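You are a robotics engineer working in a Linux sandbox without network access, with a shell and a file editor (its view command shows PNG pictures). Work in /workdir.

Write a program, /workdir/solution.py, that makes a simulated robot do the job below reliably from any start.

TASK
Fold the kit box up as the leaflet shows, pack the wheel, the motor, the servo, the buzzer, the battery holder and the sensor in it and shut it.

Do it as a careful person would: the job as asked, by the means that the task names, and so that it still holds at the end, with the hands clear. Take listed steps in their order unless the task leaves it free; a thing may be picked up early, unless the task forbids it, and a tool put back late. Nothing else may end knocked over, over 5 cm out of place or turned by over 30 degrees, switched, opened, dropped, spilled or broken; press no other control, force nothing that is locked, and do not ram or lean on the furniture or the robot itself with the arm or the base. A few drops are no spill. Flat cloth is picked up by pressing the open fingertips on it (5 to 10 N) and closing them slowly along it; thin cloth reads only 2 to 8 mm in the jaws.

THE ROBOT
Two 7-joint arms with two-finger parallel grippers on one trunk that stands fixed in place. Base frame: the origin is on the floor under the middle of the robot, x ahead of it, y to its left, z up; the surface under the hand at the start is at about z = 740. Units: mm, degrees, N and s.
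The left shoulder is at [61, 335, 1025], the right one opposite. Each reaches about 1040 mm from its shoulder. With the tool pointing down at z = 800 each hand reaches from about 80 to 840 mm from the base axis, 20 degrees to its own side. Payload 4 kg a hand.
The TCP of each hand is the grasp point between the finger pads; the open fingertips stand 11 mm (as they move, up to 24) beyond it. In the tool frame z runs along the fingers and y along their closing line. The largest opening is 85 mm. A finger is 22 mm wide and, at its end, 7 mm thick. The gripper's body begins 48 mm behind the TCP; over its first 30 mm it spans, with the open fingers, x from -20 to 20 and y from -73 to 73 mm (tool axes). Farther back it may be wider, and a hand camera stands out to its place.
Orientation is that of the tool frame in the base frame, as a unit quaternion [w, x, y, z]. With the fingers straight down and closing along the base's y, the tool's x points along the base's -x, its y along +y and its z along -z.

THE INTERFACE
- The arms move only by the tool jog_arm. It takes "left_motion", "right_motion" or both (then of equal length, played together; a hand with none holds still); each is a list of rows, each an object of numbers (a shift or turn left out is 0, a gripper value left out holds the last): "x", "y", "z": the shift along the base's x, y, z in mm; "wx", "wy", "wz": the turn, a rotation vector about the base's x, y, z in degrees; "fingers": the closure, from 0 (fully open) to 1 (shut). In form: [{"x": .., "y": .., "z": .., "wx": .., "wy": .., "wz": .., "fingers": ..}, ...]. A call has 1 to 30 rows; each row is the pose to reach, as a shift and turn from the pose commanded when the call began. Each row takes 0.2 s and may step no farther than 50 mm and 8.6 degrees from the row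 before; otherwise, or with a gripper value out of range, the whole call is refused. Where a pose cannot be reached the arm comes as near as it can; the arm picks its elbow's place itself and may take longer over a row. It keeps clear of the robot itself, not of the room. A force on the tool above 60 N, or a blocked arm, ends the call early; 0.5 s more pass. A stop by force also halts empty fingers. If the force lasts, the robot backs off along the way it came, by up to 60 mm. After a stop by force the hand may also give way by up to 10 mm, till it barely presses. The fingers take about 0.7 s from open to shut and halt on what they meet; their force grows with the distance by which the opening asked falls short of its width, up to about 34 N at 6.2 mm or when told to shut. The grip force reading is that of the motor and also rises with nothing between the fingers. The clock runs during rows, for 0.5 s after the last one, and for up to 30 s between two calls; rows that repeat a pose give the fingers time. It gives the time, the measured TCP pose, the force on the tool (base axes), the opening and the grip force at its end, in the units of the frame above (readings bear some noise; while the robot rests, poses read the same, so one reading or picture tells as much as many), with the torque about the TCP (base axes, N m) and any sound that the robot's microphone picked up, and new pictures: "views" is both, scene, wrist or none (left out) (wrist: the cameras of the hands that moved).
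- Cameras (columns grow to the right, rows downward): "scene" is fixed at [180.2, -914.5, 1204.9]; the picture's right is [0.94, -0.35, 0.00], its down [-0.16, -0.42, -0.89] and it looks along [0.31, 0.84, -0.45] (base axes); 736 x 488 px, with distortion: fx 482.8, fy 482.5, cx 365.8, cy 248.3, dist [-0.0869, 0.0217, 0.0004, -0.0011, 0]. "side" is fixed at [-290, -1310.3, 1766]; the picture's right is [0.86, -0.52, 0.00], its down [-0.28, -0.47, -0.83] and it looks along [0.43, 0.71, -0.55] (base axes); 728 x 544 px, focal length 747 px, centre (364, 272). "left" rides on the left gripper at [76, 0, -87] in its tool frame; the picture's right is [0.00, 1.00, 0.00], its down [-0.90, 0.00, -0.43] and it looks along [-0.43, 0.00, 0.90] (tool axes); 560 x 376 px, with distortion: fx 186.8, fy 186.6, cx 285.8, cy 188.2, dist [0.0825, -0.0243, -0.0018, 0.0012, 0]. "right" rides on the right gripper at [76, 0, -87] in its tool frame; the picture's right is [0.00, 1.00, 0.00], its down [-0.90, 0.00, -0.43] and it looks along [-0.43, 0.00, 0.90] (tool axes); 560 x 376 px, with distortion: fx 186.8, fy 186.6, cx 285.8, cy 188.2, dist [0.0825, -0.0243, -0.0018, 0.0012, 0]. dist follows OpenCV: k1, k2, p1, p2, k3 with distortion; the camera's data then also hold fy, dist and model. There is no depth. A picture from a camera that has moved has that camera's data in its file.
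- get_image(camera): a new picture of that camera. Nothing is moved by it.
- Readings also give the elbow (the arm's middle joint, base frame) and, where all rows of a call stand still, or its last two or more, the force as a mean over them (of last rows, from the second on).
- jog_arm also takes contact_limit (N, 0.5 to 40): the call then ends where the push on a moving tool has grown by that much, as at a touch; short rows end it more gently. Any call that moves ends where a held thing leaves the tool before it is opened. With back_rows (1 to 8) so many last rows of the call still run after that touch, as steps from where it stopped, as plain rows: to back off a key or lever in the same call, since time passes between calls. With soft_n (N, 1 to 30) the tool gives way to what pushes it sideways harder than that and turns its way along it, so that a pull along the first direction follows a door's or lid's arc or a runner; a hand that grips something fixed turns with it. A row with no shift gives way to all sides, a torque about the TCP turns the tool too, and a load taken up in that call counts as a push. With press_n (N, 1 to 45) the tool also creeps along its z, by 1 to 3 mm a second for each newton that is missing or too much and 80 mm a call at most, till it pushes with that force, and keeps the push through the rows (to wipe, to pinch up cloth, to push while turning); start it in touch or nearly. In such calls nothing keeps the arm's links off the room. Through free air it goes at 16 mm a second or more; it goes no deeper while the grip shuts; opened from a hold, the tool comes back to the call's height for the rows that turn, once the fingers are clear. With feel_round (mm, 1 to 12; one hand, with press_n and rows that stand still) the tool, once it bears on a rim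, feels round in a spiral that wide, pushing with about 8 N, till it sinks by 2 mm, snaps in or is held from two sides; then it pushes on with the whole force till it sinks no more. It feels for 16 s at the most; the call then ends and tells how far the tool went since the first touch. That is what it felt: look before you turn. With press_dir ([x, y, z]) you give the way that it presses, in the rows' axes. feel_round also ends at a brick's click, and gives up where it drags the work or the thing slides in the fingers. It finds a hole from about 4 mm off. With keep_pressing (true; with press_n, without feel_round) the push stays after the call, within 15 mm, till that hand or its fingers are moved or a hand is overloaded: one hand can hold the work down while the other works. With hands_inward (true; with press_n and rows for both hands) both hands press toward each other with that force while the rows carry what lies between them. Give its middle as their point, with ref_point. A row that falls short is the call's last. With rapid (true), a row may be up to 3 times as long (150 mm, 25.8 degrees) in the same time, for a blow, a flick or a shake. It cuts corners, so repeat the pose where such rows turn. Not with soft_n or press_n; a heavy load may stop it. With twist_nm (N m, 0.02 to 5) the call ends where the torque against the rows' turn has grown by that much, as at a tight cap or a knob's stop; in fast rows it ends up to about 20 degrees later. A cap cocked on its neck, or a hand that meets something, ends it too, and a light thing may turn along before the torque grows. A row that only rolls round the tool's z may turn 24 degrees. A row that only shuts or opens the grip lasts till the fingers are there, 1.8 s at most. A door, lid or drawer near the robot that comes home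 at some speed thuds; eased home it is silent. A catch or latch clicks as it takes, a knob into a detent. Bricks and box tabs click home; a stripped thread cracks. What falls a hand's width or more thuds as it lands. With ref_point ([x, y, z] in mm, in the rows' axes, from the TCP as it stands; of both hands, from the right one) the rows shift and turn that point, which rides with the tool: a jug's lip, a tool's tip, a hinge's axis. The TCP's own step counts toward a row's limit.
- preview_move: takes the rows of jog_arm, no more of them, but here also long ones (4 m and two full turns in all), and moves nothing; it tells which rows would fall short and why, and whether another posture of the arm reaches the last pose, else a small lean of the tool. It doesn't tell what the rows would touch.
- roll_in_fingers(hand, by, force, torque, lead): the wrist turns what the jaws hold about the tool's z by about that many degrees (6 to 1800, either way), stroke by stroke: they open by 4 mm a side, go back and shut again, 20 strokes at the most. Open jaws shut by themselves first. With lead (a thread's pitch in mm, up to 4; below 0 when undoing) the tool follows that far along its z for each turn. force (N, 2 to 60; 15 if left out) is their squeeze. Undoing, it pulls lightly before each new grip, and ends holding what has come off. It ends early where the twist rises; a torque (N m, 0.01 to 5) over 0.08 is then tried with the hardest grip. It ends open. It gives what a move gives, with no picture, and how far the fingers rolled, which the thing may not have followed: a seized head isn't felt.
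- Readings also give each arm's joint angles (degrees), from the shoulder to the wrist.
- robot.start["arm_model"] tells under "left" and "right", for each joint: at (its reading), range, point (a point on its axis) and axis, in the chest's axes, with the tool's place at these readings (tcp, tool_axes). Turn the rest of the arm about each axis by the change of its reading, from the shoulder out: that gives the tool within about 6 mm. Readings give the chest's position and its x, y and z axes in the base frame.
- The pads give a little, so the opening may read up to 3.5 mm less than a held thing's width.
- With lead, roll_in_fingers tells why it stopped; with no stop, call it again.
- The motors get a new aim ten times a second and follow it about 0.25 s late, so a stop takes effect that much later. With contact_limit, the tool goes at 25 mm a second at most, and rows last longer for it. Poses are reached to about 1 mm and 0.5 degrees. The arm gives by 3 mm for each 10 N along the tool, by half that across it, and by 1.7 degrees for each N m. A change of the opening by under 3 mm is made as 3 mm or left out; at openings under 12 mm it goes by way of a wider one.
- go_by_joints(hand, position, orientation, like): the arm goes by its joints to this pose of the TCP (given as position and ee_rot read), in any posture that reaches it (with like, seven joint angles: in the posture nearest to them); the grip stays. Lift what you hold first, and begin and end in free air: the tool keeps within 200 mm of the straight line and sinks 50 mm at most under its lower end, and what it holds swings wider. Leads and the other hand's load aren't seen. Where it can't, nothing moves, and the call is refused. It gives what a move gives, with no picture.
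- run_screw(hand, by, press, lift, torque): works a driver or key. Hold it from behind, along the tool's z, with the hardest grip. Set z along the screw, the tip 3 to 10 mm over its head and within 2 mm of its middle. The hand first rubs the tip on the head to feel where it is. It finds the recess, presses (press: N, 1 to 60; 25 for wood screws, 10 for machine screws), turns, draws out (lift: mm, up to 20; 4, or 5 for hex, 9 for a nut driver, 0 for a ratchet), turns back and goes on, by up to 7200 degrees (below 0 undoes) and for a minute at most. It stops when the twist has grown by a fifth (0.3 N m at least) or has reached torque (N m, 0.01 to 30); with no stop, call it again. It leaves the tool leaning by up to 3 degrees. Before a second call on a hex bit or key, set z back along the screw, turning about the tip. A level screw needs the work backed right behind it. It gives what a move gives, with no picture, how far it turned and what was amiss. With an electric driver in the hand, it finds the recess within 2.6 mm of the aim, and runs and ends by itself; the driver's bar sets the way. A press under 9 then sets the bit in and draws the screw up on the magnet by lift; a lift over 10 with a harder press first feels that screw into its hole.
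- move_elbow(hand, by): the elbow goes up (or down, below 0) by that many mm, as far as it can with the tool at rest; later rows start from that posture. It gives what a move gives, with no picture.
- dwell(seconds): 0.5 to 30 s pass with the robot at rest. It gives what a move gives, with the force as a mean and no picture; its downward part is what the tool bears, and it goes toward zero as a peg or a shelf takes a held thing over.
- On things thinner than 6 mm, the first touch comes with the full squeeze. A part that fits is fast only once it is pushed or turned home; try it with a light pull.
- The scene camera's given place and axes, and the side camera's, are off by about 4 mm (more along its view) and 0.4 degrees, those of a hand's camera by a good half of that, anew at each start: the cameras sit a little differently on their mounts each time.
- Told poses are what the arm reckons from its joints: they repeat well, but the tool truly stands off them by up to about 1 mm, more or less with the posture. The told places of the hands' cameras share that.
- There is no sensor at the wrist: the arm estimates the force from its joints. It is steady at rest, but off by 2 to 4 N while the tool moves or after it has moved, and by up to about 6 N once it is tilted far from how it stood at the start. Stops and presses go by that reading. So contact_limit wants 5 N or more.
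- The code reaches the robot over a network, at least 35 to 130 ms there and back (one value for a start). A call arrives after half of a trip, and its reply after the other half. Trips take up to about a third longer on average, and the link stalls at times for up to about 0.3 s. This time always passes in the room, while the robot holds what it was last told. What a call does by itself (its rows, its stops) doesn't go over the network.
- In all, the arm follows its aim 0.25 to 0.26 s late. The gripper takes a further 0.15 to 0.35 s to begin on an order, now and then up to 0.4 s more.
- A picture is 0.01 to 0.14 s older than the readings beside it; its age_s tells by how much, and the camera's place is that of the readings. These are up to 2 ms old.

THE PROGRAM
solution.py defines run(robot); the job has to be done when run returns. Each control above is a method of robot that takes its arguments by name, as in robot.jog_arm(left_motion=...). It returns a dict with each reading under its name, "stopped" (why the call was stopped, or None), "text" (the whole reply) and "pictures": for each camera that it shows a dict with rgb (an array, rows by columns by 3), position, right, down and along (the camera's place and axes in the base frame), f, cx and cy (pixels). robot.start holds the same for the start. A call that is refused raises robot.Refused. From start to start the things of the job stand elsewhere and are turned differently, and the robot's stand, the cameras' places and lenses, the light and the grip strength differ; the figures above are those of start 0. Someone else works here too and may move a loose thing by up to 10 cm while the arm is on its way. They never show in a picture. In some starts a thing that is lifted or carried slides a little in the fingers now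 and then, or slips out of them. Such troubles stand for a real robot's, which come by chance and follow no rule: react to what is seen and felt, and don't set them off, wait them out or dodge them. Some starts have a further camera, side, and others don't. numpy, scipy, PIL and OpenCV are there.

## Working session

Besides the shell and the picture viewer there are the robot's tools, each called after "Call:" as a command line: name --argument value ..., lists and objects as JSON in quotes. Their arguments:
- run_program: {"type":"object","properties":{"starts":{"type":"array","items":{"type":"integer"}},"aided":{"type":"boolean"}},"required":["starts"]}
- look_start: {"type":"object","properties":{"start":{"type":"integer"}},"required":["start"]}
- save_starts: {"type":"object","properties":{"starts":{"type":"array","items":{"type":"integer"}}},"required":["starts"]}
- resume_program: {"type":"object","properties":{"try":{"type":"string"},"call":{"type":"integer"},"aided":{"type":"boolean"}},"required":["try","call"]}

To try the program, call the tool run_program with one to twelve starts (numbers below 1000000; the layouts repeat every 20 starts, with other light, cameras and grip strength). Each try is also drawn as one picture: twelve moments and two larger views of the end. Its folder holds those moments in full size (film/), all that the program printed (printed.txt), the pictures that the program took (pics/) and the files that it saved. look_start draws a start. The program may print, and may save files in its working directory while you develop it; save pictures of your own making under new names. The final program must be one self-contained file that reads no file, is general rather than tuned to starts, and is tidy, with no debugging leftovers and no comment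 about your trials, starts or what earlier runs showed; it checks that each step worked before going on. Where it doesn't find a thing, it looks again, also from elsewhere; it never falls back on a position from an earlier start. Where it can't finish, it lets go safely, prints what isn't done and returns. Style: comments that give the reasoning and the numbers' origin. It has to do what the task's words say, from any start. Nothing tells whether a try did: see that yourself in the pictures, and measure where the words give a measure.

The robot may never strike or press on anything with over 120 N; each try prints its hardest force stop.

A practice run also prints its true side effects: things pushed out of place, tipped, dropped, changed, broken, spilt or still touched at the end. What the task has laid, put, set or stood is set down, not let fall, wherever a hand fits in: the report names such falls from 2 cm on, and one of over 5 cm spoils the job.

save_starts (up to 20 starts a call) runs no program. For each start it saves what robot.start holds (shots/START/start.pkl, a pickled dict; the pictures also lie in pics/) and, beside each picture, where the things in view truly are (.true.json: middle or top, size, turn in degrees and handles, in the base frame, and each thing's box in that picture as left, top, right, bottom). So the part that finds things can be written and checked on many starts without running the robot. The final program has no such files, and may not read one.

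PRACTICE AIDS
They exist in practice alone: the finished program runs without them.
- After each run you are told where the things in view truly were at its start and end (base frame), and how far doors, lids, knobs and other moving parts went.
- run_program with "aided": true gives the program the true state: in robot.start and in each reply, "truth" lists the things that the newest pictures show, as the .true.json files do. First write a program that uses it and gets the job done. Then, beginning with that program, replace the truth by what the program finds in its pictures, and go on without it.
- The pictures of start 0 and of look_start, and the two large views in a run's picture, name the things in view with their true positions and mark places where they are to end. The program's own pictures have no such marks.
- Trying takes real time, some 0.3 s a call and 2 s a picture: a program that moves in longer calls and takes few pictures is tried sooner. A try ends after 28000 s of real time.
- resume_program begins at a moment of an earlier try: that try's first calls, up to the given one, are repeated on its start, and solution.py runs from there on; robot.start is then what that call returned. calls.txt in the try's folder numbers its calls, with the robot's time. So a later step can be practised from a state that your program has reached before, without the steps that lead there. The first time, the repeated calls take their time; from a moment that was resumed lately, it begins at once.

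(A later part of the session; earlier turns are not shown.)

```bash
cd /workdir && cat src/a_base.py src/e_arm.py src/g_run.py dev/dbg.py
```

```text
"""Folds the kit box as its leaflet shows, packs the six parts and shuts the lid.

Units are mm, degrees, N and s.  Most poses are given in the box frame: its origin is on the
table under the middle of the box's floor, Y points to the front wall (the one that rolls over),
X to the far side and Z up.
"""
import re
from contextlib import suppress
from functools import partial

import cv2
import numpy as np
from scipy import ndimage
from scipy.spatial.transform import Rotation

HANDS = ("left", "right")
TABLE = 740.0  # the table's height, from the task
EX, EY, EZ = np.eye(3)
TRIES = 3  # for each step


class GiveUp(Exception):
    """The job can't go on safely."""


# ---------------------------------------------------------------------------- geometry

def vec(*values):
    return np.array(values, float)


def unit(v):
    return v / np.linalg.norm(v, axis=-1, keepdims=True)


def sin(angle):
    return np.sin(np.radians(angle))


def cos(angle):
    return np.cos(np.radians(angle))


def wrap(angle, period=360):
    return (angle + period / 2) % period - period / 2


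def turn(axis, angle):
    """The matrix of a turn about a unit axis."""
    k = np.array([[0, -axis[2], axis[1]], [axis[2], 0, -axis[0]], [-axis[1], axis[0], 0]])
    return np.eye(3) + sin(angle) * k + (1 - cos(angle)) * k @ k


def turned(points, yaw):
    """Points of the plane, turned about its origin."""
    return points @ turn(EZ, yaw)[:2, :2].T


def from_rotvec(rotvec):
    return Rotation.from_rotvec(rotvec, degrees=True).as_matrix()


def to_rotvec(matrix):
    return Rotation.from_matrix(matrix).as_rotvec(degrees=True)


# ---------------------------------------------------------------------------- the hands

OPEN = 85.0  # the widest opening
PAD = 11.0  # half a finger's width


class Mishap(Exception):
    """A move was refused or ended by a force; with freed hands, the step may be tried again."""


class Pose:
    """The TCP's place, the tool's axes and the opening of the fingers."""

    def __init__(self, position, axes, gap):
        self.position, self.axes, self.gap = position, axes, gap

    def shifted(self, shift):
        return Pose(self.position + shift, self.axes, self.gap)

    def raised(self, height):
        return self.shifted(height * EZ)

    def backed(self, way):
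        return self.shifted(-way * self.axes[:, 2])

    def opened(self, gap):
        return Pose(self.position, self.axes, gap)

    def on(self, box):
        """This pose of the box frame, in the base frame."""
        return Pose(box.origin + box.axes @ self.position, box.axes @ self.axes, self.gap)


def tip_depth(gap):
    """How far the fingertips stand beyond the TCP: they swing on 57 mm links as they close."""
    return 24.2 - 57.15 * (cos(5.8) - np.sqrt(1 - (gap / 2 / 57.15 - sin(5.8)) ** 2))


def tips(point, axes, gap=0.0, x=0.0, y=0.0):
    """The pose that puts the spot (x, y) of the plane of the fingertips at a point."""
    return Pose(point - axes @ vec(x, y, tip_depth(gap)), axes, gap)


def down(azimuth, tilt=0.0):
    """Tool axes pointing down, the camera towards `azimuth`, then tilted to point towards +Y."""
    return turn(EX, tilt) @ turn(EZ, azimuth) @ np.diag([1.0, -1, -1])


def axes_from(y, z):
    return np.column_stack([np.cross(y, z), y, z])


class Kinematics:
    """An arm's joints, from the model that the robot gives at the start."""

    def __init__(self, start, side):
        model = start["arm_model"][side]
        chest, origin = np.array(start["chest axes"]).T, vec(*start["chest position"])
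        self.zero, self.limits = vec(*model["at"]), np.array(model["range"], float)
        self.points = np.array(model["point"]) @ chest.T + origin
        self.axes = unit(np.array(model["axis"]) @ chest.T)
        self.tcp = chest @ model["tcp"] + origin
        self.tool = Rotation.from_matrix(chest @ np.array(model["tool_axes"]).T).as_matrix()

    def forward(self, joints):
        """The TCP's place and axes, and a point on each joint's axis with that axis."""
        r, t, points, axes = np.eye(3), np.zeros(3), [], []
        for point, axis, angle in zip(self.points, self.axes, joints - self.zero):
            points.append(r @ point + t)
            axes.append(r @ axis)
            step = turn(axis, angle)
            r, t = r @ step, t + r @ (point - step @ point)
        return r @ self.tcp + t, r @ self.tool, np.array(points), np.array(axes)

    def posture(self, pose):
        """Joints for a pose with the elbow up, and how many degrees they keep from their ends."""
        joints = vec(30, 40, 0, 90, 0, 50, 0)
        for count in range(80):
            position, tool, points, axes = self.forward(joints)
            # 300 mm, about a link's length, counts as much as a radian.
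            miss = np.r_[(pose.position - position) / 300,
                         np.radians(to_rotvec(pose.axes @ tool.T))]
            slope = np.vstack([np.cross(axes, position - points).T / 300, axes.T])
            inverse = slope.T @ np.linalg.inv(slope @ slope.T + 1e-4 * np.eye(6))
            elbow_up = -0.3 * np.radians(joints[2]) * np.eye(7)[2] * (count < 60)
            step = inverse @ miss + (np.eye(7) - inverse @ slope) @ elbow_up
            joints = wrap(joints + np.degrees(step) * min(1, 0.3 / (abs(step).max() + 1e-9)))
            if abs(step).max() < 1e-4:
                break
        room = min((joints - self.limits[:, 0]).min(), (self.limits[:, 1] - joints).min())
        return joints, room if np.linalg.norm(miss) < 0.01 else -180.0


class Arms:
    """Moves both hands through poses of the base frame, and keeps their newest readings."""

    def __init__(self, robot):
        self.robot, self.reading, self.clicks = robot, robot.start, 0
        self.kinematics = {side: Kinematics(robot.start, side) for side in HANDS}
        self.aim = {side: self.pose(side) for side in HANDS}
        self.holding = {}  # the force of each hand that holds the box down

    def pose(self, side):
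        w, x, y, z = self.reading[side + "_ee_rot"]
        return Pose(vec(*self.reading[side + "_position"]),
                    Rotation.from_quat([x, y, z, w]).as_matrix(), self.gap(side))

    def gap(self, side):
        return float(self.reading[side + "_finger_gap"])

    def force(self, side):
        return vec(*self.reading[side + "_ft_force"])

    def call(self, control, **arguments):
        try:
            self.reading = control(**arguments)
        except self.robot.Refused as refusal:
            raise Mishap(str(refusal)) from refusal
        self.clicks += str(self.reading.get("heard")).count("click")

    def take_stock(self, side):
        """Rows count from the robot's own aim, which stops and presses shift: start afresh."""
        self.aim[side] = self.pose(side).opened(self.aim[side].gap)

    def move(self, paths, step=45.0, twist=8.0, **options):
        """Plays a list of poses for each hand in `paths`; returns why it stopped, or None.

        A row takes 0.2 s, so `step` and `twist` set the speed; the robot allows 50 and 8.6.
        """
        rows = {side: [] for side in paths}
        for goals in zip(*paths.values()):
            starts = [(rows[side] or [self.aim[side]])[-1] for side in paths]
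            legs = [(b.position - a.position, to_rotvec(b.axes @ a.axes.T))
                    for a, b in zip(starts, goals)]
            count = 1 + int(max(max(np.linalg.norm(shift) / step, np.linalg.norm(spin) / twist)
                                for shift, spin in legs))
            for side, a, b, (shift, spin) in zip(paths, starts, goals, legs):
                rows[side] += [Pose(a.position + shift * k, from_rotvec(spin * k) @ a.axes, b.gap)
                               for k in np.arange(1, count + 1) / count]
        while any(rows.values()):
            stopped = self.jog({side: rows[side][:30] for side in rows}, options)
            if stopped and "contact_limit" in options:
                return stopped
            if stopped and "held thing left" in stopped:
                # A panel that slides off the fingers reads as a lost load: go on from that row.
                done = int(re.search(r"row (\d+)", stopped).group(1)) - 1
                return self.move({side: rows[side][done:] for side in rows}, step, twist, **options)
            if stopped:
                raise Mishap(stopped)
            rows = {side: rows[side][30:] for side in rows}
        return None

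    def jog(self, batch, options):
        motions = {}
        for side, poses in batch.items():
            aim = self.aim[side]
            motions[side + "_motion"] = [dict(zip(
                ("x", "y", "z", "wx", "wy", "wz", "fingers"),
                map(float, (*(p.position - aim.position), *to_rotvec(p.axes @ aim.axes.T),
                            np.clip(1 - p.gap / OPEN, 0, 1))))) for p in poses]
        self.call(self.robot.jog_arm, **motions, **options)
        for side, poses in batch.items():
            self.aim[side] = poses[-1]
            short = any(key.startswith(side + " hand out of reach") for key in self.reading)
            if self.reading["stopped"] or short:
                self.take_stock(side)
        return self.reading["stopped"]

    def travel(self, side, pose):
        """Goes through free air by the joints, so that each step begins in a known posture."""
        joints, _ = self.kinematics[side].posture(pose)
        x, y, z, w = map(float, Rotation.from_matrix(pose.axes).as_quat())
        self.call(self.robot.go_by_joints, hand=side, position=pose.position.tolist(),
                  orientation=[w, x, y, z], like=joints.tolist())
        self.take_stock(side)
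        if self.reading["stopped"]:
            raise Mishap(self.reading["stopped"])
        self.move({side: [pose]})

    def wait(self, seconds):
        self.call(self.robot.dwell, seconds=seconds)

    def hold(self, side, force, sideways=(0, 0, 0)):
        """Presses straight down with the fingers, from just above, and keeps pressing."""
        press = dict(press_n=force, keep_pressing=True, press_dir=[0, 0, -1])
        self.holding[side] = force
        self.move({side: [self.aim[side]] * 6}, **press)
        self.ease(side, sideways)

    def ease(self, side, sideways):
        """A tilted tool gives sideways as it presses; shifts it till only `sideways` is felt."""
        press = dict(press_n=self.holding[side], keep_pressing=True, press_dir=[0, 0, -1])
        for _ in range(2):
            # The arm gives about 0.55 mm a newton; a little less keeps this from overshooting.
            shift = 0.45 * (self.force(side) - sideways) * vec(1, 1, 0)
            self.move({side: [self.aim[side].shifted(shift)] * 3}, **press)

    def slide(self, goals):
        """Presses lightly on the card, from just above, draws it along to the goals and lifts off.

        The pads hold better than the table does; under a hard press the card would judder.
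        """
        press = dict(press_n=12, press_dir=[0, 0, -1])
        self.move({side: [self.aim[side]] * 8 for side in goals}, keep_pressing=True, **press)
        self.move({side: [goal] * 2 for side, goal in goals.items()}, step=8, twist=1.5, **press)
        self.move({side: [goal.raised(12), goal.raised(30)] for side, goal in goals.items()})
        for side in goals:
            self.take_stock(side)

    def let_go(self, side, height):
        """Lifts a holding hand, undoing the sideways shift as the load falls: else it drags."""
        spring = 0.6 * self.holding.pop(side)  # how far the arm has given, at 0.6 mm a newton
        aim = self.aim[side]
        shift = (self.pose(side).position - aim.position) * vec(1, 1, 0)
        self.move({side: [aim.raised(spring / 2).shifted(shift * 0.25),
                          aim.raised(spring).shifted(shift * 0.75),
                          aim.raised(spring + 8).shifted(shift)]})
        self.take_stock(side)
        if height:
            self.lift(side, height)

    def lift(self, side, height):
        self.move({side: [self.aim[side].raised(height)]})

    def feel_down(self, side, pose, limit):
        """Lowers the hand to a pose or a touch; returns how far above the pose it ends."""
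        self.move({side: [pose]}, step=4, contact_limit=limit)
        return self.pose(side).position[2] - pose.position[2]

    def holds_part(self, side):
        """No part is thinner than 17 mm, and card no thicker than 10."""
        return self.aim[side].gap == 0 and self.gap(side) > 14

    def free(self, side):
        """Sets down what the hand holds, opens it a little and draws it back along the fingers."""
        if side in self.holding:
            self.let_go(side, 0)
        self.take_stock(side)
        if self.holds_part(side):
            self.feel_down(side, self.aim[side].raised(-100), 6)
        loose = self.aim[side].opened(min(self.gap(side) + 12, OPEN))
        self.move({side: [loose]})
        self.move({side: [loose.backed(80)]}, step=15)

    def view(self, camera):
        return View(camera, self.robot.get_image(camera=camera)["pictures"][camera])


# ---------------------------------------------------------------------------- the job


class Job(Packer):
    def steps(self):
        """Yields each step's name, what does it, and what tells whether it has worked.

        The angles looked for are those to which the creases spring back.
        """
        def seen_from(side, goal):
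            return lambda: self.folded([self.overview(side)], goal)

        def seen_in_profile(goal):
            return lambda: self.folded([self.view_from("left", 0, 150, 170, 0)], goal)
        sides = {1: "far", -1: "near"}
        yield "finding the box", self.find, lambda: self.room is not None
        yield ("finding the box with the left camera", self.aim_left_camera,
               lambda: self.look([self.arms.view("left")]) > TRUE_FIT)
        yield "making room", self.make_room, lambda: self.lies_at("right", *self.room)
        for s, name in sides.items():
            yield (f"the {name} side", partial(self.fold_side, s),
                   seen_from("right", {("side", s): 86}))
        for e, end, side in ((-1, "back", "right"), (1, "front", "left")):
            for s, name in sides.items():
                yield (f"the {name} {end} ear", partial(self.turn_ear_in, s, e),
                       seen_from(side, {("ear", s, e): 90}))
        yield "the front wall", self.raise_front, seen_in_profile({"front": 48})
        yield "creasing its top", self.crease_roll, seen_in_profile({"front": 30, "top": 53})
        yield "rolling and locking it", self.roll_front, self.front_locked
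        yield "the back wall and lid", self.raise_back, self.lid_stands
        yield "moving the box", self.shift_box, lambda: self.lies_at("left", *self.wing_room())
        for s, name in sides.items():
            yield (f"the lid's {name} wing", partial(self.fold_wing, s),
                   partial(self.wing_is_square, s))
        yield ("the lid's flap", self.turn_flap,
               lambda: self.folded([self.view_from("right", 0, -240, 280, 0)], {"flap": 60}))
        for part in PARTS:
            yield (f"packing the {part.name}", partial(self.pack, part),
                   partial(self.lies_packed, part))
        yield ("keeping all six parts in", self.pack_strays,
               lambda: all(map(self.lies_packed, PARTS)))
        yield "shutting the lid", self.shut_lid, self.is_shut

    def free_hands(self):
        """The working hand goes first, so that the box is still held as it draws back."""
        for side in sorted(HANDS, key=lambda side: side in self.arms.holding):
            with suppress(Mishap):
                self.arms.free(side)
            with suppress(Mishap):
                self.arms.lift(side, max(TABLE + 150 - self.arms.aim[side].position[2], 0))

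    def do(self, name, action, check):
        for _ in range(TRIES):
            try:
                action()
            except Mishap as mishap:
                print("Freeing the hands:", mishap)
                self.free_hands()
            with suppress(Mishap):
                if check():
                    return
                print(f"Not yet right: {name}.")
                # The next try takes a new hold, and so begins with a new look.
                self.release()
        raise GiveUp(f"it hasn't worked in {TRIES} tries")


def run(robot):
    job = Job(robot)
    steps = list(job.steps())
    for index, (name, action, check) in enumerate(steps):
        try:
            job.do(name, action, check)
        except GiveUp as reason:
            job.free_hands()
            print(f"Stopped at {name}: {reason}.")
            print("Not done:", "; ".join(step[0] for step in steps[index:]))
            return
    print("The box is folded, packed and shut.")


import pickle, base64, time, traceback
LOG=None
def log(*a):
    global LOG
    if LOG is None: LOG=open('log.txt','w',buffering=1)
    LOG.write(' '.join(map(str,a))+'\n')
SH={'left side':('side',1),'right side':('side',-1),'left front ear':('ear',1,1),'right front ear':('ear',-1,1),'left back ear':('ear',1,-1),'right back ear':('ear',-1,-1),'front wall':'front','wall top':'top','inner wall':'inner','back wall':'back','lid':'lid','left lid wing':('wing',1),'right lid wing':('wing',-1),'lid flap':'flap'}
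def short(k): return k if isinstance(k,str) else k[0]+''.join('+' if x>0 else '-' for x in k[1:])
class Spy:
    def __init__(s,robot,n=0): s.r=robot; s.start=robot.start; s.Refused=robot.Refused; s.n=n; s.T={}; s.things={}; s.peak=0; s.elbow=0; s.t=0; s.verbose=0
    def __getattr__(s,name):
        def call(**k):
            try: r=getattr(s.r,name)(**k)
            except s.r.Refused as e: s.n+=1; log('  REFUSED',s.n,name,str(e)[:200]); raise
            s.n+=1; s.t=r.get('t',s.t)
            t=r.get('truth') or []
            if isinstance(t,dict): t=t.get('things',t)
            for x in t:
                s.things[x['name']]=x
                if x['name']=='kit box': s.T.update(x=x['centre'][0],y=x['centre'][1],yaw=wrap(x['yaw']-180))
                elif x['name'][8:] in SH: s.T[SH[x['name'][8:]]]=x['now']
            known=('hardest press','taken','stops so far','left_','right_','chest','truth','text','pictures','stopped','left joints allow','right joints allow')
            for key,v in r.items():
                if key!='t' and not key.startswith(known): log('  NOTE',s.n,key[:50],':',str(v)[:130])
            if r.get('stopped'): log('  STOP',s.n,r['stopped'][:110])
            if name!='get_image':
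                F={h:np.linalg.norm(r[h+'_ft_force']) for h in HANDS if h not in s.job.arms.holding}
                s.peak=max([s.peak,*F.values()]); s.elbow=max(s.elbow,r['left_elbow'][1])
                if s.verbose:
                    old=s.__dict__.get('vT',{}); s.verbose=0
                    for c in CAMS:
                        try: p=s.get_image(camera=c)['pictures'][c]; cv2.imwrite(f'v{s.n}_{c}.png',np.asarray(p['rgb'])[...,::-1])
                        except s.r.Refused: pass
                    s.verbose=1; s.vT={**old,**s.T}
                    log('   ',s.n,name[:3],f"e{r['left_elbow'][1]:.0f}",*[f"{h[0]}{np.round(r[h+'_ft_force']).astype(int).tolist()}g{r[h+'_finger_gap']:.0f}".replace(', ',',') for h in HANDS],*[f"{short(h)}={v:.0f}" for h,v in s.vT.items() if abs(v-old.get(h,999))>1])
            return r
        return call
def state(j): return {k:v for k,v in vars(j).items() if k not in('arms','box','seen','felt')}|dict(clicks=j.arms.clicks,box=j.box and j.box.values,aim={h:vars(p) for h,p in j.arms.aim.items()},holding=dict(j.arms.holding),kin={h:vars(k) for h,k in j.arms.kinematics.items()})
def restore(robot,blob):
    d=pickle.loads(base64.b64decode(blob)); j=Job.__new__(Job); a=j.arms=Arms.__new__(Arms)
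    a.robot,a.reading,a.clicks=robot,robot.start,d.pop('clicks',2); a.aim={h:Pose(**p) for h,p in d.pop('aim').items()}; a.holding=d.pop('holding'); a.kinematics={}
    for h,k in d.pop('kin').items(): a.kinematics[h]=Kinematics.__new__(Kinematics); vars(a.kinematics[h]).update(k)
    j.box=Box(0,0,0).changed(d.pop('box')); j.seen={}; j.felt={}; vars(j).update(d); return j
_look=Job.look
def look(j,views,*hinges,**kw):
    r=j.arms.robot; before=dict(j.box.values); out=_look(j,views,*hinges,**kw); T=dict(r.T)
    if kw.get("spans")==(0,30): return out
    r.T.clear()
    with open('looks.pkl','ab') as f: pickle.dump(dict(n=r.n,step=r.step,before=before,after=j.box.values,T=T,hinges=hinges,kw=kw,mounts=j.mounts,views=[(v.camera,{k:(cv2.imencode('.png',np.asarray(x))[1] if k=='rgb' else x) for k,x in v.picture.items()}) for v in views]),f)
    b=j.box; d=vec(*[b[k]-before[k] for k in('x','y','yaw')]).round(1)
    log(f"  look {r.n} {b['x']:.0f},{b['y']:.0f},{b['yaw']:.1f} d{d.tolist()}",f"err{vec(*[b[k]-T[k] for k in('x','y','yaw')]).round(1).tolist()}" if 'x' in T else '',f"q{out:.2f}",*[f"{short(h)}={b[h]:.0f}"+(f"/{T[h]:.0f}" if h in T else '') for h in hinges],*[f"({short(h)} {T[h]:.0f})" for h in HINGES if h in T and h not in hinges and abs(T[h]-b[h])>3])
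    return out
Job.look=look
_spot=spot_part
def spot_part(part,view,mount,middle,reach,box):
    r=SPY; s=_spot(part,view,mount,middle,reach,box); t=r.things.get(part.name)
    with open('parts.pkl','ab') as f: pickle.dump(dict(n=r.n,name=part.name,middle=middle,reach=reach,box=box.values,things=dict(r.things),mount=mount,pic={k:(cv2.imencode('.png',np.asarray(x))[1] if k=='rgb' else x) for k,x in view.picture.items()}),f)
    e=''
    if t and s.merit>0: e=f"err{((s.place-t['centre'][:2])@turn(EZ,t['yaw'])[:2,:2]).round(1).tolist()},{wrap(s.yaw-t['yaw'],72 if part.name=='wheel' else 180):.0f} z{t['foot_top_z'][0]-TABLE:.0f} tilt{t['tilt']}"
    if s.merit>0 and s.ground==FLOOR: e+=f" in box {box.local(s.place).round().tolist()}"
    log(f"  see {r.n} {part.name[:3]} r{reach}",f"{s.merit:.2f} {s.place.round().tolist()} g{s.ground[0]:.0f}" if s.merit>0 else f"NONE {s.merit:.2f} {t and (t['centre'],t['tilt'])}",e)
    return s
_holds=Arms.holds_part
def holds(a,side):
    g=a.gap(side)
    if abs(g-a.__dict__.get('_g',0))>.5: log(f"  gap {a.robot.n} {g}")
    a._g=g; return _holds(a,side)
Arms.holds_part=holds
_feel=Arms.feel_down
def feel_down(a,side,pose,limit):
    h=_feel(a,side,pose,limit)
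    if not(-1.5<h<(1.5 if limit==8 else 5)): log(f"  short {a.robot.n} {h:.1f} limit {limit}")
    return h
Arms.feel_down=feel_down
_of=outline_found
def outline_found(box,view,mount,panels):
    q=_of(box,view,mount,panels); log(f"  outline {SPY.n} {panels} {q:.2f}",{k:round(SPY.T.get(k,-1)) for k in('back','lid','flap')})
    with open('shut.pkl','ab') as f: pickle.dump((box.values,mount,view.picture),f)
    return q
def print(*a): log('  PRINT',*a)
NAMES='find aim room far near ear+- ear-- ear++ ear-+ frontup crease roll back shift wing+ wing- flap pack-bat pack-whe pack-ser pack-mot pack-buz pack-sen all shut'.split()
def steps(j):
    def checked(check):
        def f():
            ok=check()
            if not ok: log('  CHECK FAILED',j.arms.robot.n)
            return ok
        return f
    S=list(j.steps()); assert len(S)==len(NAMES)
    return [(n,partial(j.do,n,a,checked(c))) for n,(_,a,c) in zip(NAMES,S)]
CAMS=('scene','side'); FROM=None; RESUME=None; UNTIL=None; VERBOSE=()
def run(robot):
    global SPY; SPY=spy=Spy(robot,RESUME[1] if RESUME else 0); j=restore(spy,RESUME[2]) if RESUME else Job(spy); spy.job=j; S={}; t0=time.time()
    todo=steps(j)
    if RESUME: todo=todo[[n for n,_ in todo].index(FROM or RESUME[0]):]
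    try:
        for name,f in todo:
            S[name]=(spy.n,base64.b64encode(pickle.dumps(state(j))).decode()); pickle.dump(S,open('states.pkl','wb'))
            if name==UNTIL: break
            spy.step=name; spy.peak=0; spy.elbow=0; spy.verbose=name in VERBOSE; n0=spy.n; log(f'# {name} call {n0} t={spy.t:.0f} real {time.time()-t0:.0f}'); out=f()
            if spy.elbow>340: log('  elbow',spy.elbow)
            if spy.peak>25: log('  peak',round(spy.peak))
        log('# finished',spy.n,spy.t,round(time.time()-t0))
    except GiveUp as e: log('FAIL',e); j.free_hands()
    except Exception: log('FAIL',traceback.format_exc()[-600:])
_fe=Job.feel_edge
def feel_edge(j,side,rake,edge):
    b=j.box; _fe(j,side,rake,edge); log(f"  touch {SPY.n} {(j.box.origin-b.origin)@(b.axes@rake.out):.1f} F{np.linalg.norm(j.arms.force(side)[:2]):.0f}")
Job.feel_edge=feel_edge
```

```bash
cd /workdir && ./mk src/[a-z]_*.py && awk 'length>100' solution.py | wc -l && cp solution.py dev/final_107.py && wc -l solution.py
```

```text
0
1885 solution.py
```

Call:
run_program --starts '[12000,12101,12202,12303,12404,12505,12606,12707,12808,12909,13010,13117]'

```text
start 12000: the program ran to its end; ended at 1229 s after 529 calls; force stops 0; side effects: none; picture: runs/107_start12000/film.png
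truly, at the start (base frame, mm): kit box middle [449.0, -160.0, 741.0], turned 172.0 degrees; wheel middle [654.0, 232.0, 758.0], turned -114.0 degrees; kit box inside top [449.0, -162.0, 743.0], turned 172.0 degrees; motor middle [569.0, 266.0, 760.0], turned -22.0 degrees; servo middle [537.0, 194.0, 759.0], turned -27.0 degrees; buzzer middle [620.0, 155.0, 758.0], turned -29.0 degrees; battery holder middle [481.0, 305.0, 758.0], turned -26.0 degrees; sensor middle [449.0, 231.0, 758.0], turned -21.0 degrees; kit box right front ear middle [343.0, -28.0, 741.0], turned to -0.0 degrees (shut 90.0, open 0.0); goods board middle [545.0, 233.0, 744.0], turned -114.0 degrees; kit box front wall middle [465.0, -43.0, 741.0], turned to -0.0 degrees (shut 90.0, open 0.0); kit box right side middle [327.0, -144.0, 741.0], turned to 0.0 degrees (shut 90.0, open 0.0); kit box wall top middle [469.0, -14.0, 741.0], turned to -0.0 degrees (shut 90.0, open 0.0); kit box inner wall middle [473.0, 16.0, 741.0], turned to -0.0 degrees (shut 90.0, open 0.0); kit box left front ear middle [586.0, -60.0, 741.0], turned to -0.0 degrees (shut 90.0, open 0.0); kit box right back ear middle [311.0, -261.0, 741.0], turned to 0.0 degrees (shut 90.0, open 0.0)
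truly, at the end (base frame, mm): kit box middle [457.0, -194.0, 741.0], turned 180.0 degrees; wheel middle [403.0, -218.0, 752.0], turned -144.0 degrees; kit box inside top [457.0, -196.0, 743.0], turned 180.0 degrees; motor middle [461.0, -159.0, 754.0], turned -90.0 degrees; servo middle [511.0, -220.0, 753.0], turned 0.0 degrees; buzzer middle [414.0, -149.0, 752.0], turned -92.0 degrees; battery holder middle [458.0, -235.0, 752.0], turned -90.0 degrees; sensor middle [504.0, -149.0, 752.0], turned -90.0 degrees; kit box right lid wing middle [366.0, -198.0, 773.0], turned to 90.2 degrees (shut 90.0, open 0.0); kit box right side middle [361.0, -194.0, 768.0], turned to 89.4 degrees (shut 90.0, open 0.0); kit box lid middle [457.0, -201.0, 793.0], turned to 93.0 degrees (shut 90.0, open 0.0); kit box right back ear middle [390.0, -283.0, 768.0], turned to 89.5 degrees (shut 90.0, open 0.0); kit box right front ear middle [390.0, -106.0, 768.0], turned to 89.6 degrees (shut 90.0, open 0.0); kit box wall top middle [458.0, -106.0, 794.0], turned to 91.0 degrees (shut 90.0, open 0.0); kit box back wall middle [457.0, -287.0, 768.0], turned to 87.7 degrees (shut 90.0, open 0.0); kit box lid flap middle [458.0, -114.0, 770.0], turned to 86.8 degrees (shut 90.0, open 0.0)
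truly, parts that move: kit box right front ear turns from 90 (shut) to 0 (open) degrees: -0 at the start, -37 to 156.7 on the way, 89.6 at the end; kit box front wall turns from 90 (shut) to 0 (open) degrees: -0 at the start, -0 to 90.5 on the way, 89.5 at the end; kit box right side turns from 90 (shut) to 0 (open) degrees: 0 at the start, 0 to 149.1 on the way, 89.4 at the end; kit box wall top turns from 90 (shut) to 0 (open) degrees: -0 at the start, -0 to 97.8 on the way, 91 at the end; kit box inner wall turns from 90 (shut) to 0 (open) degrees: -0 at the start, -0 to 109.3 on the way, 88.2 at the end; kit box left front ear turns from 90 (shut) to 0 (open) degrees: -0 at the start, -48.2 to 156.2 on the way, 89.6 at the end; kit box right back ear turns from 90 (shut) to 0 (open) degrees: 0 at the start, -37 to 155.8 on the way, 89.5 at the end; kit box back wall turns from 90 (shut) to 0 (open) degrees: -0 at the start, -0 to 90.5 on the way, 87.7 at the end
The motor isn't where it was seen.
The sensor has slipped out of the fingers.
The box is folded, packed and shut.

start 12101: the program ran to its end; ended at 1238 s after 523 calls; force stops 0; side effects: none; picture: runs/107_start12101/film.png
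truly, at the start (base frame, mm): kit box middle [423.0, -122.0, 741.0], turned 162.0 degrees; wheel middle [346.0, 313.0, 758.0], turned 53.0 degrees; kit box inside top [422.0, -124.0, 743.0], turned 162.0 degrees; motor middle [420.0, 260.0, 760.0], turned 145.0 degrees; servo middle [468.0, 323.0, 759.0], turned 140.0 degrees; buzzer middle [396.0, 381.0, 758.0], turned 138.0 degrees; battery holder middle [498.0, 202.0, 758.0], turned 141.0 degrees; sensor middle [545.0, 266.0, 758.0], turned 146.0 degrees; goods board middle [451.0, 287.0, 744.0], turned 53.0 degrees; kit box right front ear middle [341.0, 27.0, 741.0], turned to -0.0 degrees (shut 90.0, open 0.0); kit box right side middle [305.0, -85.0, 741.0], turned to 0.0 degrees (shut 90.0, open 0.0); kit box front wall middle [459.0, -9.0, 741.0], turned to -0.0 degrees (shut 90.0, open 0.0); kit box wall top middle [468.0, 19.0, 741.0], turned to -0.0 degrees (shut 90.0, open 0.0); kit box inner wall middle [476.0, 47.0, 741.0], turned to -0.0 degrees (shut 90.0, open 0.0); kit box right back ear middle [270.0, -197.0, 741.0], turned to 0.0 degrees (shut 90.0, open 0.0); kit box back wall middle [387.0, -235.0, 741.0], turned to -0.0 degrees (shut 90.0, open 0.0)
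truly, at the end (base frame, mm): kit box middle [459.0, -197.0, 741.0], turned -180.0 degrees; wheel middle [404.0, -221.0, 752.0], turned 37.0 degrees; kit box inside top [459.0, -198.0, 743.0], turned -180.0 degrees; motor middle [462.0, -161.0, 754.0], turned 91.0 degrees; servo middle [513.0, -223.0, 753.0], turned -180.0 degrees; buzzer middle [416.0, -152.0, 752.0], turned 90.0 degrees; battery holder middle [460.0, -236.0, 752.0], turned 90.0 degrees; sensor middle [506.0, -152.0, 752.0], turned 90.0 degrees; kit box right lid wing middle [368.0, -201.0, 772.0], turned to 91.7 degrees (shut 90.0, open 0.0); kit box right side middle [362.0, -197.0, 768.0], turned to 89.6 degrees (shut 90.0, open 0.0); kit box lid middle [459.0, -204.0, 793.0], turned to 93.2 degrees (shut 90.0, open 0.0); kit box right back ear middle [392.0, -286.0, 768.0], turned to 89.5 degrees (shut 90.0, open 0.0); kit box right front ear middle [391.0, -109.0, 768.0], turned to 89.6 degrees (shut 90.0, open 0.0); kit box wall top middle [459.0, -108.0, 794.0], turned to 92.8 degrees (shut 90.0, open 0.0); kit box back wall middle [460.0, -289.0, 768.0], turned to 87.7 degrees (shut 90.0, open 0.0); kit box lid flap middle [459.0, -116.0, 770.0], turned to 86.6 degrees (shut 90.0, open 0.0)
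truly, parts that move: kit box right front ear turns from 90 (shut) to 0 (open) degrees: -0 at the start, -28.4 to 155.8 on the way, 89.6 at the end; kit box right side turns from 90 (shut) to 0 (open) degrees: 0 at the start, 0 to 147.1 on the way, 89.6 at the end; kit box front wall turns from 90 (shut) to 0 (open) degrees: -0 at the start, -0 to 90.5 on the way, 89.5 at the end; kit box wall top turns from 90 (shut) to 0 (open) degrees: -0 at the start, -0.3 to 98.4 on the way, 92.8 at the end; kit box inner wall turns from 90 (shut) to 0 (open) degrees: -0 at the start, -1 to 109.4 on the way, 86.5 at the end; kit box right back ear turns from 90 (shut) to 0 (open) degrees: 0 at the start, -28.4 to 156.3 on the way, 89.5 at the end; kit box back wall turns from 90 (shut) to 0 (open) degrees: -0 at the start, -0 to 90.5 on the way, 87.7 at the end; kit box left back ear turns from 90 (shut) to 0 (open) degrees: 0 at the start, -55.9 to 156.4 on the way, 89.5 at the end
The motor has slipped out of the fingers.
The box is folded, packed and shut.

start 12202: the program ran to its end; ended at 1146 s after 491 calls; force stops 0; side effects: none; picture: runs/107_start12202/film.png
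truly, at the start (base frame, mm): kit box middle [467.0, -45.0, 741.0], turned 165.0 degrees; wheel middle [394.0, 265.0, 758.0], turned 97.0 degrees; kit box inside top [467.0, -47.0, 743.0], turned 165.0 degrees; motor middle [484.0, 279.0, 760.0], turned -171.0 degrees; servo middle [475.0, 357.0, 759.0], turned -176.0 degrees; buzzer middle [383.0, 348.0, 758.0], turned -178.0 degrees; battery holder middle [580.0, 291.0, 758.0], turned -175.0 degrees; sensor middle [570.0, 370.0, 758.0], turned -170.0 degrees; kit box right side middle [349.0, -13.0, 741.0], turned to 0.0 degrees (shut 90.0, open 0.0); kit box right back ear middle [318.0, -126.0, 741.0], turned to 0.0 degrees (shut 90.0, open 0.0); kit box right front ear middle [380.0, 101.0, 741.0], turned to -0.0 degrees (shut 90.0, open 0.0); kit box back wall middle [436.0, -159.0, 741.0], turned to -0.0 degrees (shut 90.0, open 0.0); goods board middle [488.0, 319.0, 744.0], turned 97.0 degrees; kit box front wall middle [499.0, 69.0, 741.0], turned to -0.0 degrees (shut 90.0, open 0.0); kit box wall top middle [507.0, 97.0, 741.0], turned to -0.0 degrees (shut 90.0, open 0.0); kit box inner wall middle [515.0, 126.0, 741.0], turned to -0.0 degrees (shut 90.0, open 0.0)
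truly, at the end (base frame, mm): kit box middle [457.0, -197.0, 741.0], turned -180.0 degrees; wheel middle [404.0, -222.0, 752.0], turned -38.0 degrees; kit box inside top [457.0, -199.0, 743.0], turned -180.0 degrees; motor middle [460.0, -160.0, 754.0], turned 91.0 degrees; servo middle [510.0, -223.0, 753.0], turned -180.0 degrees; buzzer middle [414.0, -150.0, 752.0], turned 88.0 degrees; battery holder middle [458.0, -239.0, 752.0], turned 89.0 degrees; sensor middle [503.0, -155.0, 752.0], turned 90.0 degrees; kit box right lid wing middle [365.0, -201.0, 773.0], turned to 90.8 degrees (shut 90.0, open 0.0); kit box right side middle [360.0, -197.0, 768.0], turned to 89.7 degrees (shut 90.0, open 0.0); kit box lid middle [457.0, -204.0, 793.0], turned to 93.0 degrees (shut 90.0, open 0.0); kit box right back ear middle [390.0, -286.0, 768.0], turned to 89.5 degrees (shut 90.0, open 0.0); kit box right front ear middle [389.0, -109.0, 768.0], turned to 89.6 degrees (shut 90.0, open 0.0); kit box wall top middle [457.0, -109.0, 794.0], turned to 94.2 degrees (shut 90.0, open 0.0); kit box back wall middle [457.0, -290.0, 768.0], turned to 87.6 degrees (shut 90.0, open 0.0); kit box lid flap middle [457.0, -117.0, 770.0], turned to 86.7 degrees (shut 90.0, open 0.0)
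truly, parts that move: kit box right side turns from 90 (shut) to 0 (open) degrees: 0 at the start, 0 to 148.8 on the way, 89.7 at the end; kit box right back ear turns from 90 (shut) to 0 (open) degrees: 0 at the start, -36 to 155.8 on the way, 89.5 at the end; kit box right front ear turns from 90 (shut) to 0 (open) degrees: -0 at the start, -36.1 to 155.8 on the way, 89.6 at the end; kit box back wall turns from 90 (shut) to 0 (open) degrees: -0 at the start, -0 to 90.5 on the way, 87.6 at the end; kit box front wall turns from 90 (shut) to 0 (open) degrees: -0 at the start, -0 to 90.5 on the way, 89.5 at the end; kit box wall top turns from 90 (shut) to 0 (open) degrees: -0 at the start, -0.2 to 98.1 on the way, 94.2 at the end; kit box inner wall turns from 90 (shut) to 0 (open) degrees: -0 at the start, -1 to 108.9 on the way, 85 at the end; kit box left side turns from 90 (shut) to 0 (open) degrees: 0 at the start, 0 to 153 on the way, 89.8 at the end
The sensor isn't where it was seen.
The box is folded, packed and shut.

start 12303: the program ran to its end; ended at 1122 s after 487 calls; force stops 0; side effects: none; picture: runs/107_start12303/film.png
truly, at the start (base frame, mm): kit box middle [512.0, -100.0, 741.0], turned -167.0 degrees; wheel middle [406.0, 249.0, 758.0], turned 89.0 degrees; kit box inside top [512.0, -101.0, 743.0], turned -167.0 degrees; motor middle [497.0, 249.0, 760.0], turned -179.0 degrees; servo middle [499.0, 328.0, 759.0], turned 176.0 degrees; buzzer middle [407.0, 333.0, 758.0], turned 174.0 degrees; battery holder middle [594.0, 248.0, 758.0], turned 177.0 degrees; sensor middle [595.0, 328.0, 758.0], turned -178.0 degrees; kit box right front ear middle [366.0, -12.0, 741.0], turned to -0.0 degrees (shut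 90.0, open 0.0); goods board middle [506.0, 289.0, 744.0], turned 89.0 degrees; kit box right side middle [392.0, -127.0, 741.0], turned to 0.0 degrees (shut 90.0, open 0.0); kit box front wall middle [486.0, 16.0, 741.0], turned to -0.0 degrees (shut 90.0, open 0.0); kit box wall top middle [479.0, 45.0, 741.0], turned to -0.0 degrees (shut 90.0, open 0.0); kit box inner wall middle [473.0, 73.0, 741.0], turned to -0.0 degrees (shut 90.0, open 0.0); kit box right back ear middle [418.0, -242.0, 741.0], turned to 0.0 degrees (shut 90.0, open 0.0); kit box left front ear middle [606.0, 42.0, 741.0], turned to -0.0 degrees (shut 90.0, open 0.0)
truly, at the end (base frame, mm): kit box middle [458.0, -198.0, 741.0], turned -180.0 degrees; wheel middle [404.0, -223.0, 752.0], turned 1.0 degrees; kit box inside top [458.0, -200.0, 743.0], turned -180.0 degrees; motor middle [462.0, -160.0, 754.0], turned 90.0 degrees; servo middle [511.0, -225.0, 753.0], turned -180.0 degrees; buzzer middle [416.0, -153.0, 752.0], turned 90.0 degrees; sensor middle [504.0, -157.0, 752.0], turned 90.0 degrees; kit box right lid wing middle [367.0, -202.0, 773.0], turned to 93.1 degrees (shut 90.0, open 0.0); kit box right side middle [362.0, -198.0, 768.0], turned to 89.7 degrees (shut 90.0, open 0.0); kit box lid middle [458.0, -205.0, 794.0], turned to 92.9 degrees (shut 90.0, open 0.0); kit box right back ear middle [391.0, -287.0, 768.0], turned to 89.5 degrees (shut 90.0, open 0.0); kit box right front ear middle [391.0, -110.0, 768.0], turned to 89.6 degrees (shut 90.0, open 0.0); kit box wall top middle [458.0, -110.0, 794.0], turned to 93.5 degrees (shut 90.0, open 0.0); kit box back wall middle [459.0, -291.0, 768.0], turned to 87.7 degrees (shut 90.0, open 0.0); kit box lid flap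 middle [458.0, -118.0, 771.0], turned to 86.8 degrees (shut 90.0, open 0.0); kit box inner wall middle [458.0, -113.0, 768.0], turned to 85.7 degrees (shut 90.0, open 0.0)
truly, parts that move: kit box right front ear turns from 90 (shut) to 0 (open) degrees: -0 at the start, -35.3 to 156.9 on the way, 89.6 at the end; kit box right side turns from 90 (shut) to 0 (open) degrees: 0 at the start, 0 to 148.6 on the way, 89.7 at the end; kit box front wall turns from 90 (shut) to 0 (open) degrees: -0 at the start, -0 to 90.6 on the way, 89.5 at the end; kit box wall top turns from 90 (shut) to 0 (open) degrees: -0 at the start, -0 to 98.4 on the way, 93.5 at the end; kit box inner wall turns from 90 (shut) to 0 (open) degrees: -0 at the start, -0.4 to 109.1 on the way, 85.7 at the end; kit box right back ear turns from 90 (shut) to 0 (open) degrees: 0 at the start, -35.3 to 156.4 on the way, 89.5 at the end; kit box left front ear turns from 90 (shut) to 0 (open) degrees: -0 at the start, -43.1 to 156.3 on the way, 89.6 at the end; kit box back wall turns from 90 (shut) to 0 (open) degrees: -0 at the start, -0 to 90.5 on the way, 87.7 at the end
The box is folded, packed and shut.

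start 12404: the program ran to its end; ended at 1101 s after 486 calls; force stops 0; side effects: none; picture: runs/107_start12404/film.png
truly, at the start (base frame, mm): kit box middle [517.0, -138.0, 741.0], turned 178.0 degrees; wheel middle [622.0, 239.0, 758.0], turned -112.0 degrees; kit box inside top [517.0, -140.0, 743.0], turned 178.0 degrees; motor middle [536.0, 271.0, 760.0], turned -20.0 degrees; servo middle [507.0, 198.0, 759.0], turned -25.0 degrees; buzzer middle [591.0, 161.0, 758.0], turned -27.0 degrees; battery holder middle [446.0, 307.0, 758.0], turned -24.0 degrees; sensor middle [417.0, 232.0, 758.0], turned -19.0 degrees; goods board middle [513.0, 237.0, 744.0], turned -112.0 degrees; kit box right front ear middle [398.0, -17.0, 741.0], turned to -0.0 degrees (shut 90.0, open 0.0); kit box right side middle [394.0, -134.0, 741.0], turned to 0.0 degrees (shut 90.0, open 0.0); kit box front wall middle [521.0, -20.0, 741.0], turned to -0.0 degrees (shut 90.0, open 0.0); kit box inner wall middle [523.0, 40.0, 741.0], turned to -0.0 degrees (shut 90.0, open 0.0); kit box wall top middle [522.0, 10.0, 741.0], turned to -0.0 degrees (shut 90.0, open 0.0); kit box right back ear middle [391.0, -252.0, 741.0], turned to 0.0 degrees (shut 90.0, open 0.0); kit box back wall middle [514.0, -256.0, 741.0], turned to -0.0 degrees (shut 90.0, open 0.0)
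truly, at the end (base frame, mm): kit box middle [456.0, -194.0, 741.0], turned 180.0 degrees; wheel middle [403.0, -219.0, 752.0], turned 143.0 degrees; kit box inside top [456.0, -195.0, 743.0], turned 180.0 degrees; motor middle [461.0, -160.0, 754.0], turned -90.0 degrees; servo middle [510.0, -221.0, 753.0], turned -1.0 degrees; buzzer middle [415.0, -147.0, 752.0], turned -90.0 degrees; battery holder middle [459.0, -233.0, 752.0], turned -90.0 degrees; sensor middle [504.0, -151.0, 752.0], turned -91.0 degrees; kit box right lid wing middle [365.0, -197.0, 773.0], turned to 90.7 degrees (shut 90.0, open 0.0); kit box right side middle [360.0, -193.0, 768.0], turned to 89.6 degrees (shut 90.0, open 0.0); kit box lid middle [456.0, -201.0, 794.0], turned to 92.8 degrees (shut 90.0, open 0.0); kit box right back ear middle [389.0, -282.0, 768.0], turned to 89.5 degrees (shut 90.0, open 0.0); kit box back wall middle [456.0, -286.0, 768.0], turned to 87.6 degrees (shut 90.0, open 0.0); kit box right front ear middle [390.0, -105.0, 768.0], turned to 89.6 degrees (shut 90.0, open 0.0); kit box wall top middle [457.0, -105.0, 794.0], turned to 93.2 degrees (shut 90.0, open 0.0); kit box lid flap middle [457.0, -114.0, 771.0], turned to 87.0 degrees (shut 90.0, open 0.0)
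truly, parts that move: kit box right front ear turns from 90 (shut) to 0 (open) degrees: -0 at the start, -33.4 to 156.1 on the way, 89.6 at the end; kit box right side turns from 90 (shut) to 0 (open) degrees: 0 at the start, 0 to 148.2 on the way, 89.6 at the end; kit box front wall turns from 90 (shut) to 0 (open) degrees: -0 at the start, -0 to 90.6 on the way, 89.5 at the end; kit box inner wall turns from 90 (shut) to 0 (open) degrees: -0 at the start, -1.1 to 109.3 on the way, 86 at the end; kit box wall top turns from 90 (shut) to 0 (open) degrees: -0 at the start, -0.3 to 98.4 on the way, 93.2 at the end; kit box right back ear turns from 90 (shut) to 0 (open) degrees: 0 at the start, -33.4 to 156.7 on the way, 89.5 at the end; kit box back wall turns from 90 (shut) to 0 (open) degrees: -0 at the start, -0 to 90.5 on the way, 87.6 at the end; kit box left back ear turns from 90 (shut) to 0 (open) degrees: 0 at the start, -45.4 to 156.2 on the way, 89.5 at the end
The box is folded, packed and shut.

start 12505: the program ran to its end; ended at 1129 s after 505 calls; force stops 0; side effects: none; picture: runs/107_start12505/film.png
truly, at the start (base frame, mm): kit box middle [447.0, -119.0, 741.0], turned 173.0 degrees; wheel middle [591.0, 248.0, 758.0], turned -94.0 degrees; kit box inside top [447.0, -121.0, 743.0], turned 173.0 degrees; motor middle [500.0, 252.0, 760.0], turned -2.0 degrees; servo middle [494.0, 173.0, 759.0], turned -7.0 degrees; buzzer middle [585.0, 164.0, 758.0], turned -9.0 degrees; battery holder middle [403.0, 259.0, 758.0], turned -6.0 degrees; sensor middle [398.0, 179.0, 758.0], turned -1.0 degrees; kit box front wall middle [461.0, -1.0, 741.0], turned to -0.0 degrees (shut 90.0, open 0.0); kit box wall top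 middle [464.0, 28.0, 741.0], turned to -0.0 degrees (shut 90.0, open 0.0); kit box left side middle [570.0, -133.0, 741.0], turned to 0.0 degrees (shut 90.0, open 0.0); kit box right side middle [325.0, -105.0, 741.0], turned to 0.0 degrees (shut 90.0, open 0.0); kit box inner wall middle [467.0, 58.0, 741.0], turned to -0.0 degrees (shut 90.0, open 0.0); kit box left front ear middle [583.0, -16.0, 741.0], turned to -0.0 degrees (shut 90.0, open 0.0); kit box right front ear middle [338.0, 12.0, 741.0], turned to -0.0 degrees (shut 90.0, open 0.0); kit box back wall middle [434.0, -236.0, 741.0], turned to -0.0 degrees (shut 90.0, open 0.0)
truly, at the end (base frame, mm): kit box middle [457.0, -197.0, 741.0], turned 180.0 degrees; wheel middle [403.0, -220.0, 752.0], turned -108.0 degrees; kit box inside top [457.0, -199.0, 743.0], turned 180.0 degrees; motor middle [461.0, -163.0, 754.0], turned -90.0 degrees; servo middle [511.0, -223.0, 753.0], turned 0.0 degrees; buzzer middle [415.0, -151.0, 752.0], turned -88.0 degrees; battery holder middle [456.0, -238.0, 752.0], turned -90.0 degrees; sensor middle [504.0, -154.0, 752.0], turned -90.0 degrees; kit box right lid wing middle [367.0, -201.0, 773.0], turned to 93.9 degrees (shut 90.0, open 0.0); kit box right side middle [361.0, -197.0, 768.0], turned to 89.4 degrees (shut 90.0, open 0.0); kit box lid middle [457.0, -205.0, 793.0], turned to 93.1 degrees (shut 90.0, open 0.0); kit box right back ear middle [390.0, -286.0, 768.0], turned to 89.5 degrees (shut 90.0, open 0.0); kit box right front ear middle [390.0, -109.0, 768.0], turned to 89.6 degrees (shut 90.0, open 0.0); kit box wall top middle [458.0, -109.0, 794.0], turned to 91.1 degrees (shut 90.0, open 0.0); kit box back wall middle [457.0, -290.0, 768.0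], turned to 87.7 degrees (shut 90.0, open 0.0); kit box lid flap middle [458.0, -117.0, 770.0], turned to 86.7 degrees (shut 90.0, open 0.0)
truly, parts that move: kit box front wall turns from 90 (shut) to 0 (open) degrees: -0 at the start, -0 to 90.6 on the way, 89.5 at the end; kit box wall top turns from 90 (shut) to 0 (open) degrees: -0 at the start, -0.1 to 98.4 on the way, 91.1 at the end; kit box left side turns from 90 (shut) to 0 (open) degrees: 0 at the start, 0 to 152.9 on the way, 89.4 at the end; kit box right side turns from 90 (shut) to 0 (open) degrees: 0 at the start, 0 to 147.7 on the way, 89.4 at the end; kit box inner wall turns from 90 (shut) to 0 (open) degrees: -0 at the start, -0.8 to 109.1 on the way, 88.1 at the end; kit box left front ear turns from 90 (shut) to 0 (open) degrees: -0 at the start, -51.6 to 156.3 on the way, 89.6 at the end; kit box right front ear turns from 90 (shut) to 0 (open) degrees: -0 at the start, -31.1 to 156 on the way, 89.6 at the end; kit box back wall turns from 90 (shut) to 0 (open) degrees: -0 at the start, -0 to 90.5 on the way, 87.7 at the end
The box is folded, packed and shut.

start 12606: the program ran to its end; ended at 1194 s after 504 calls; force stops 0; side effects: none; picture: runs/107_start12606/film.png
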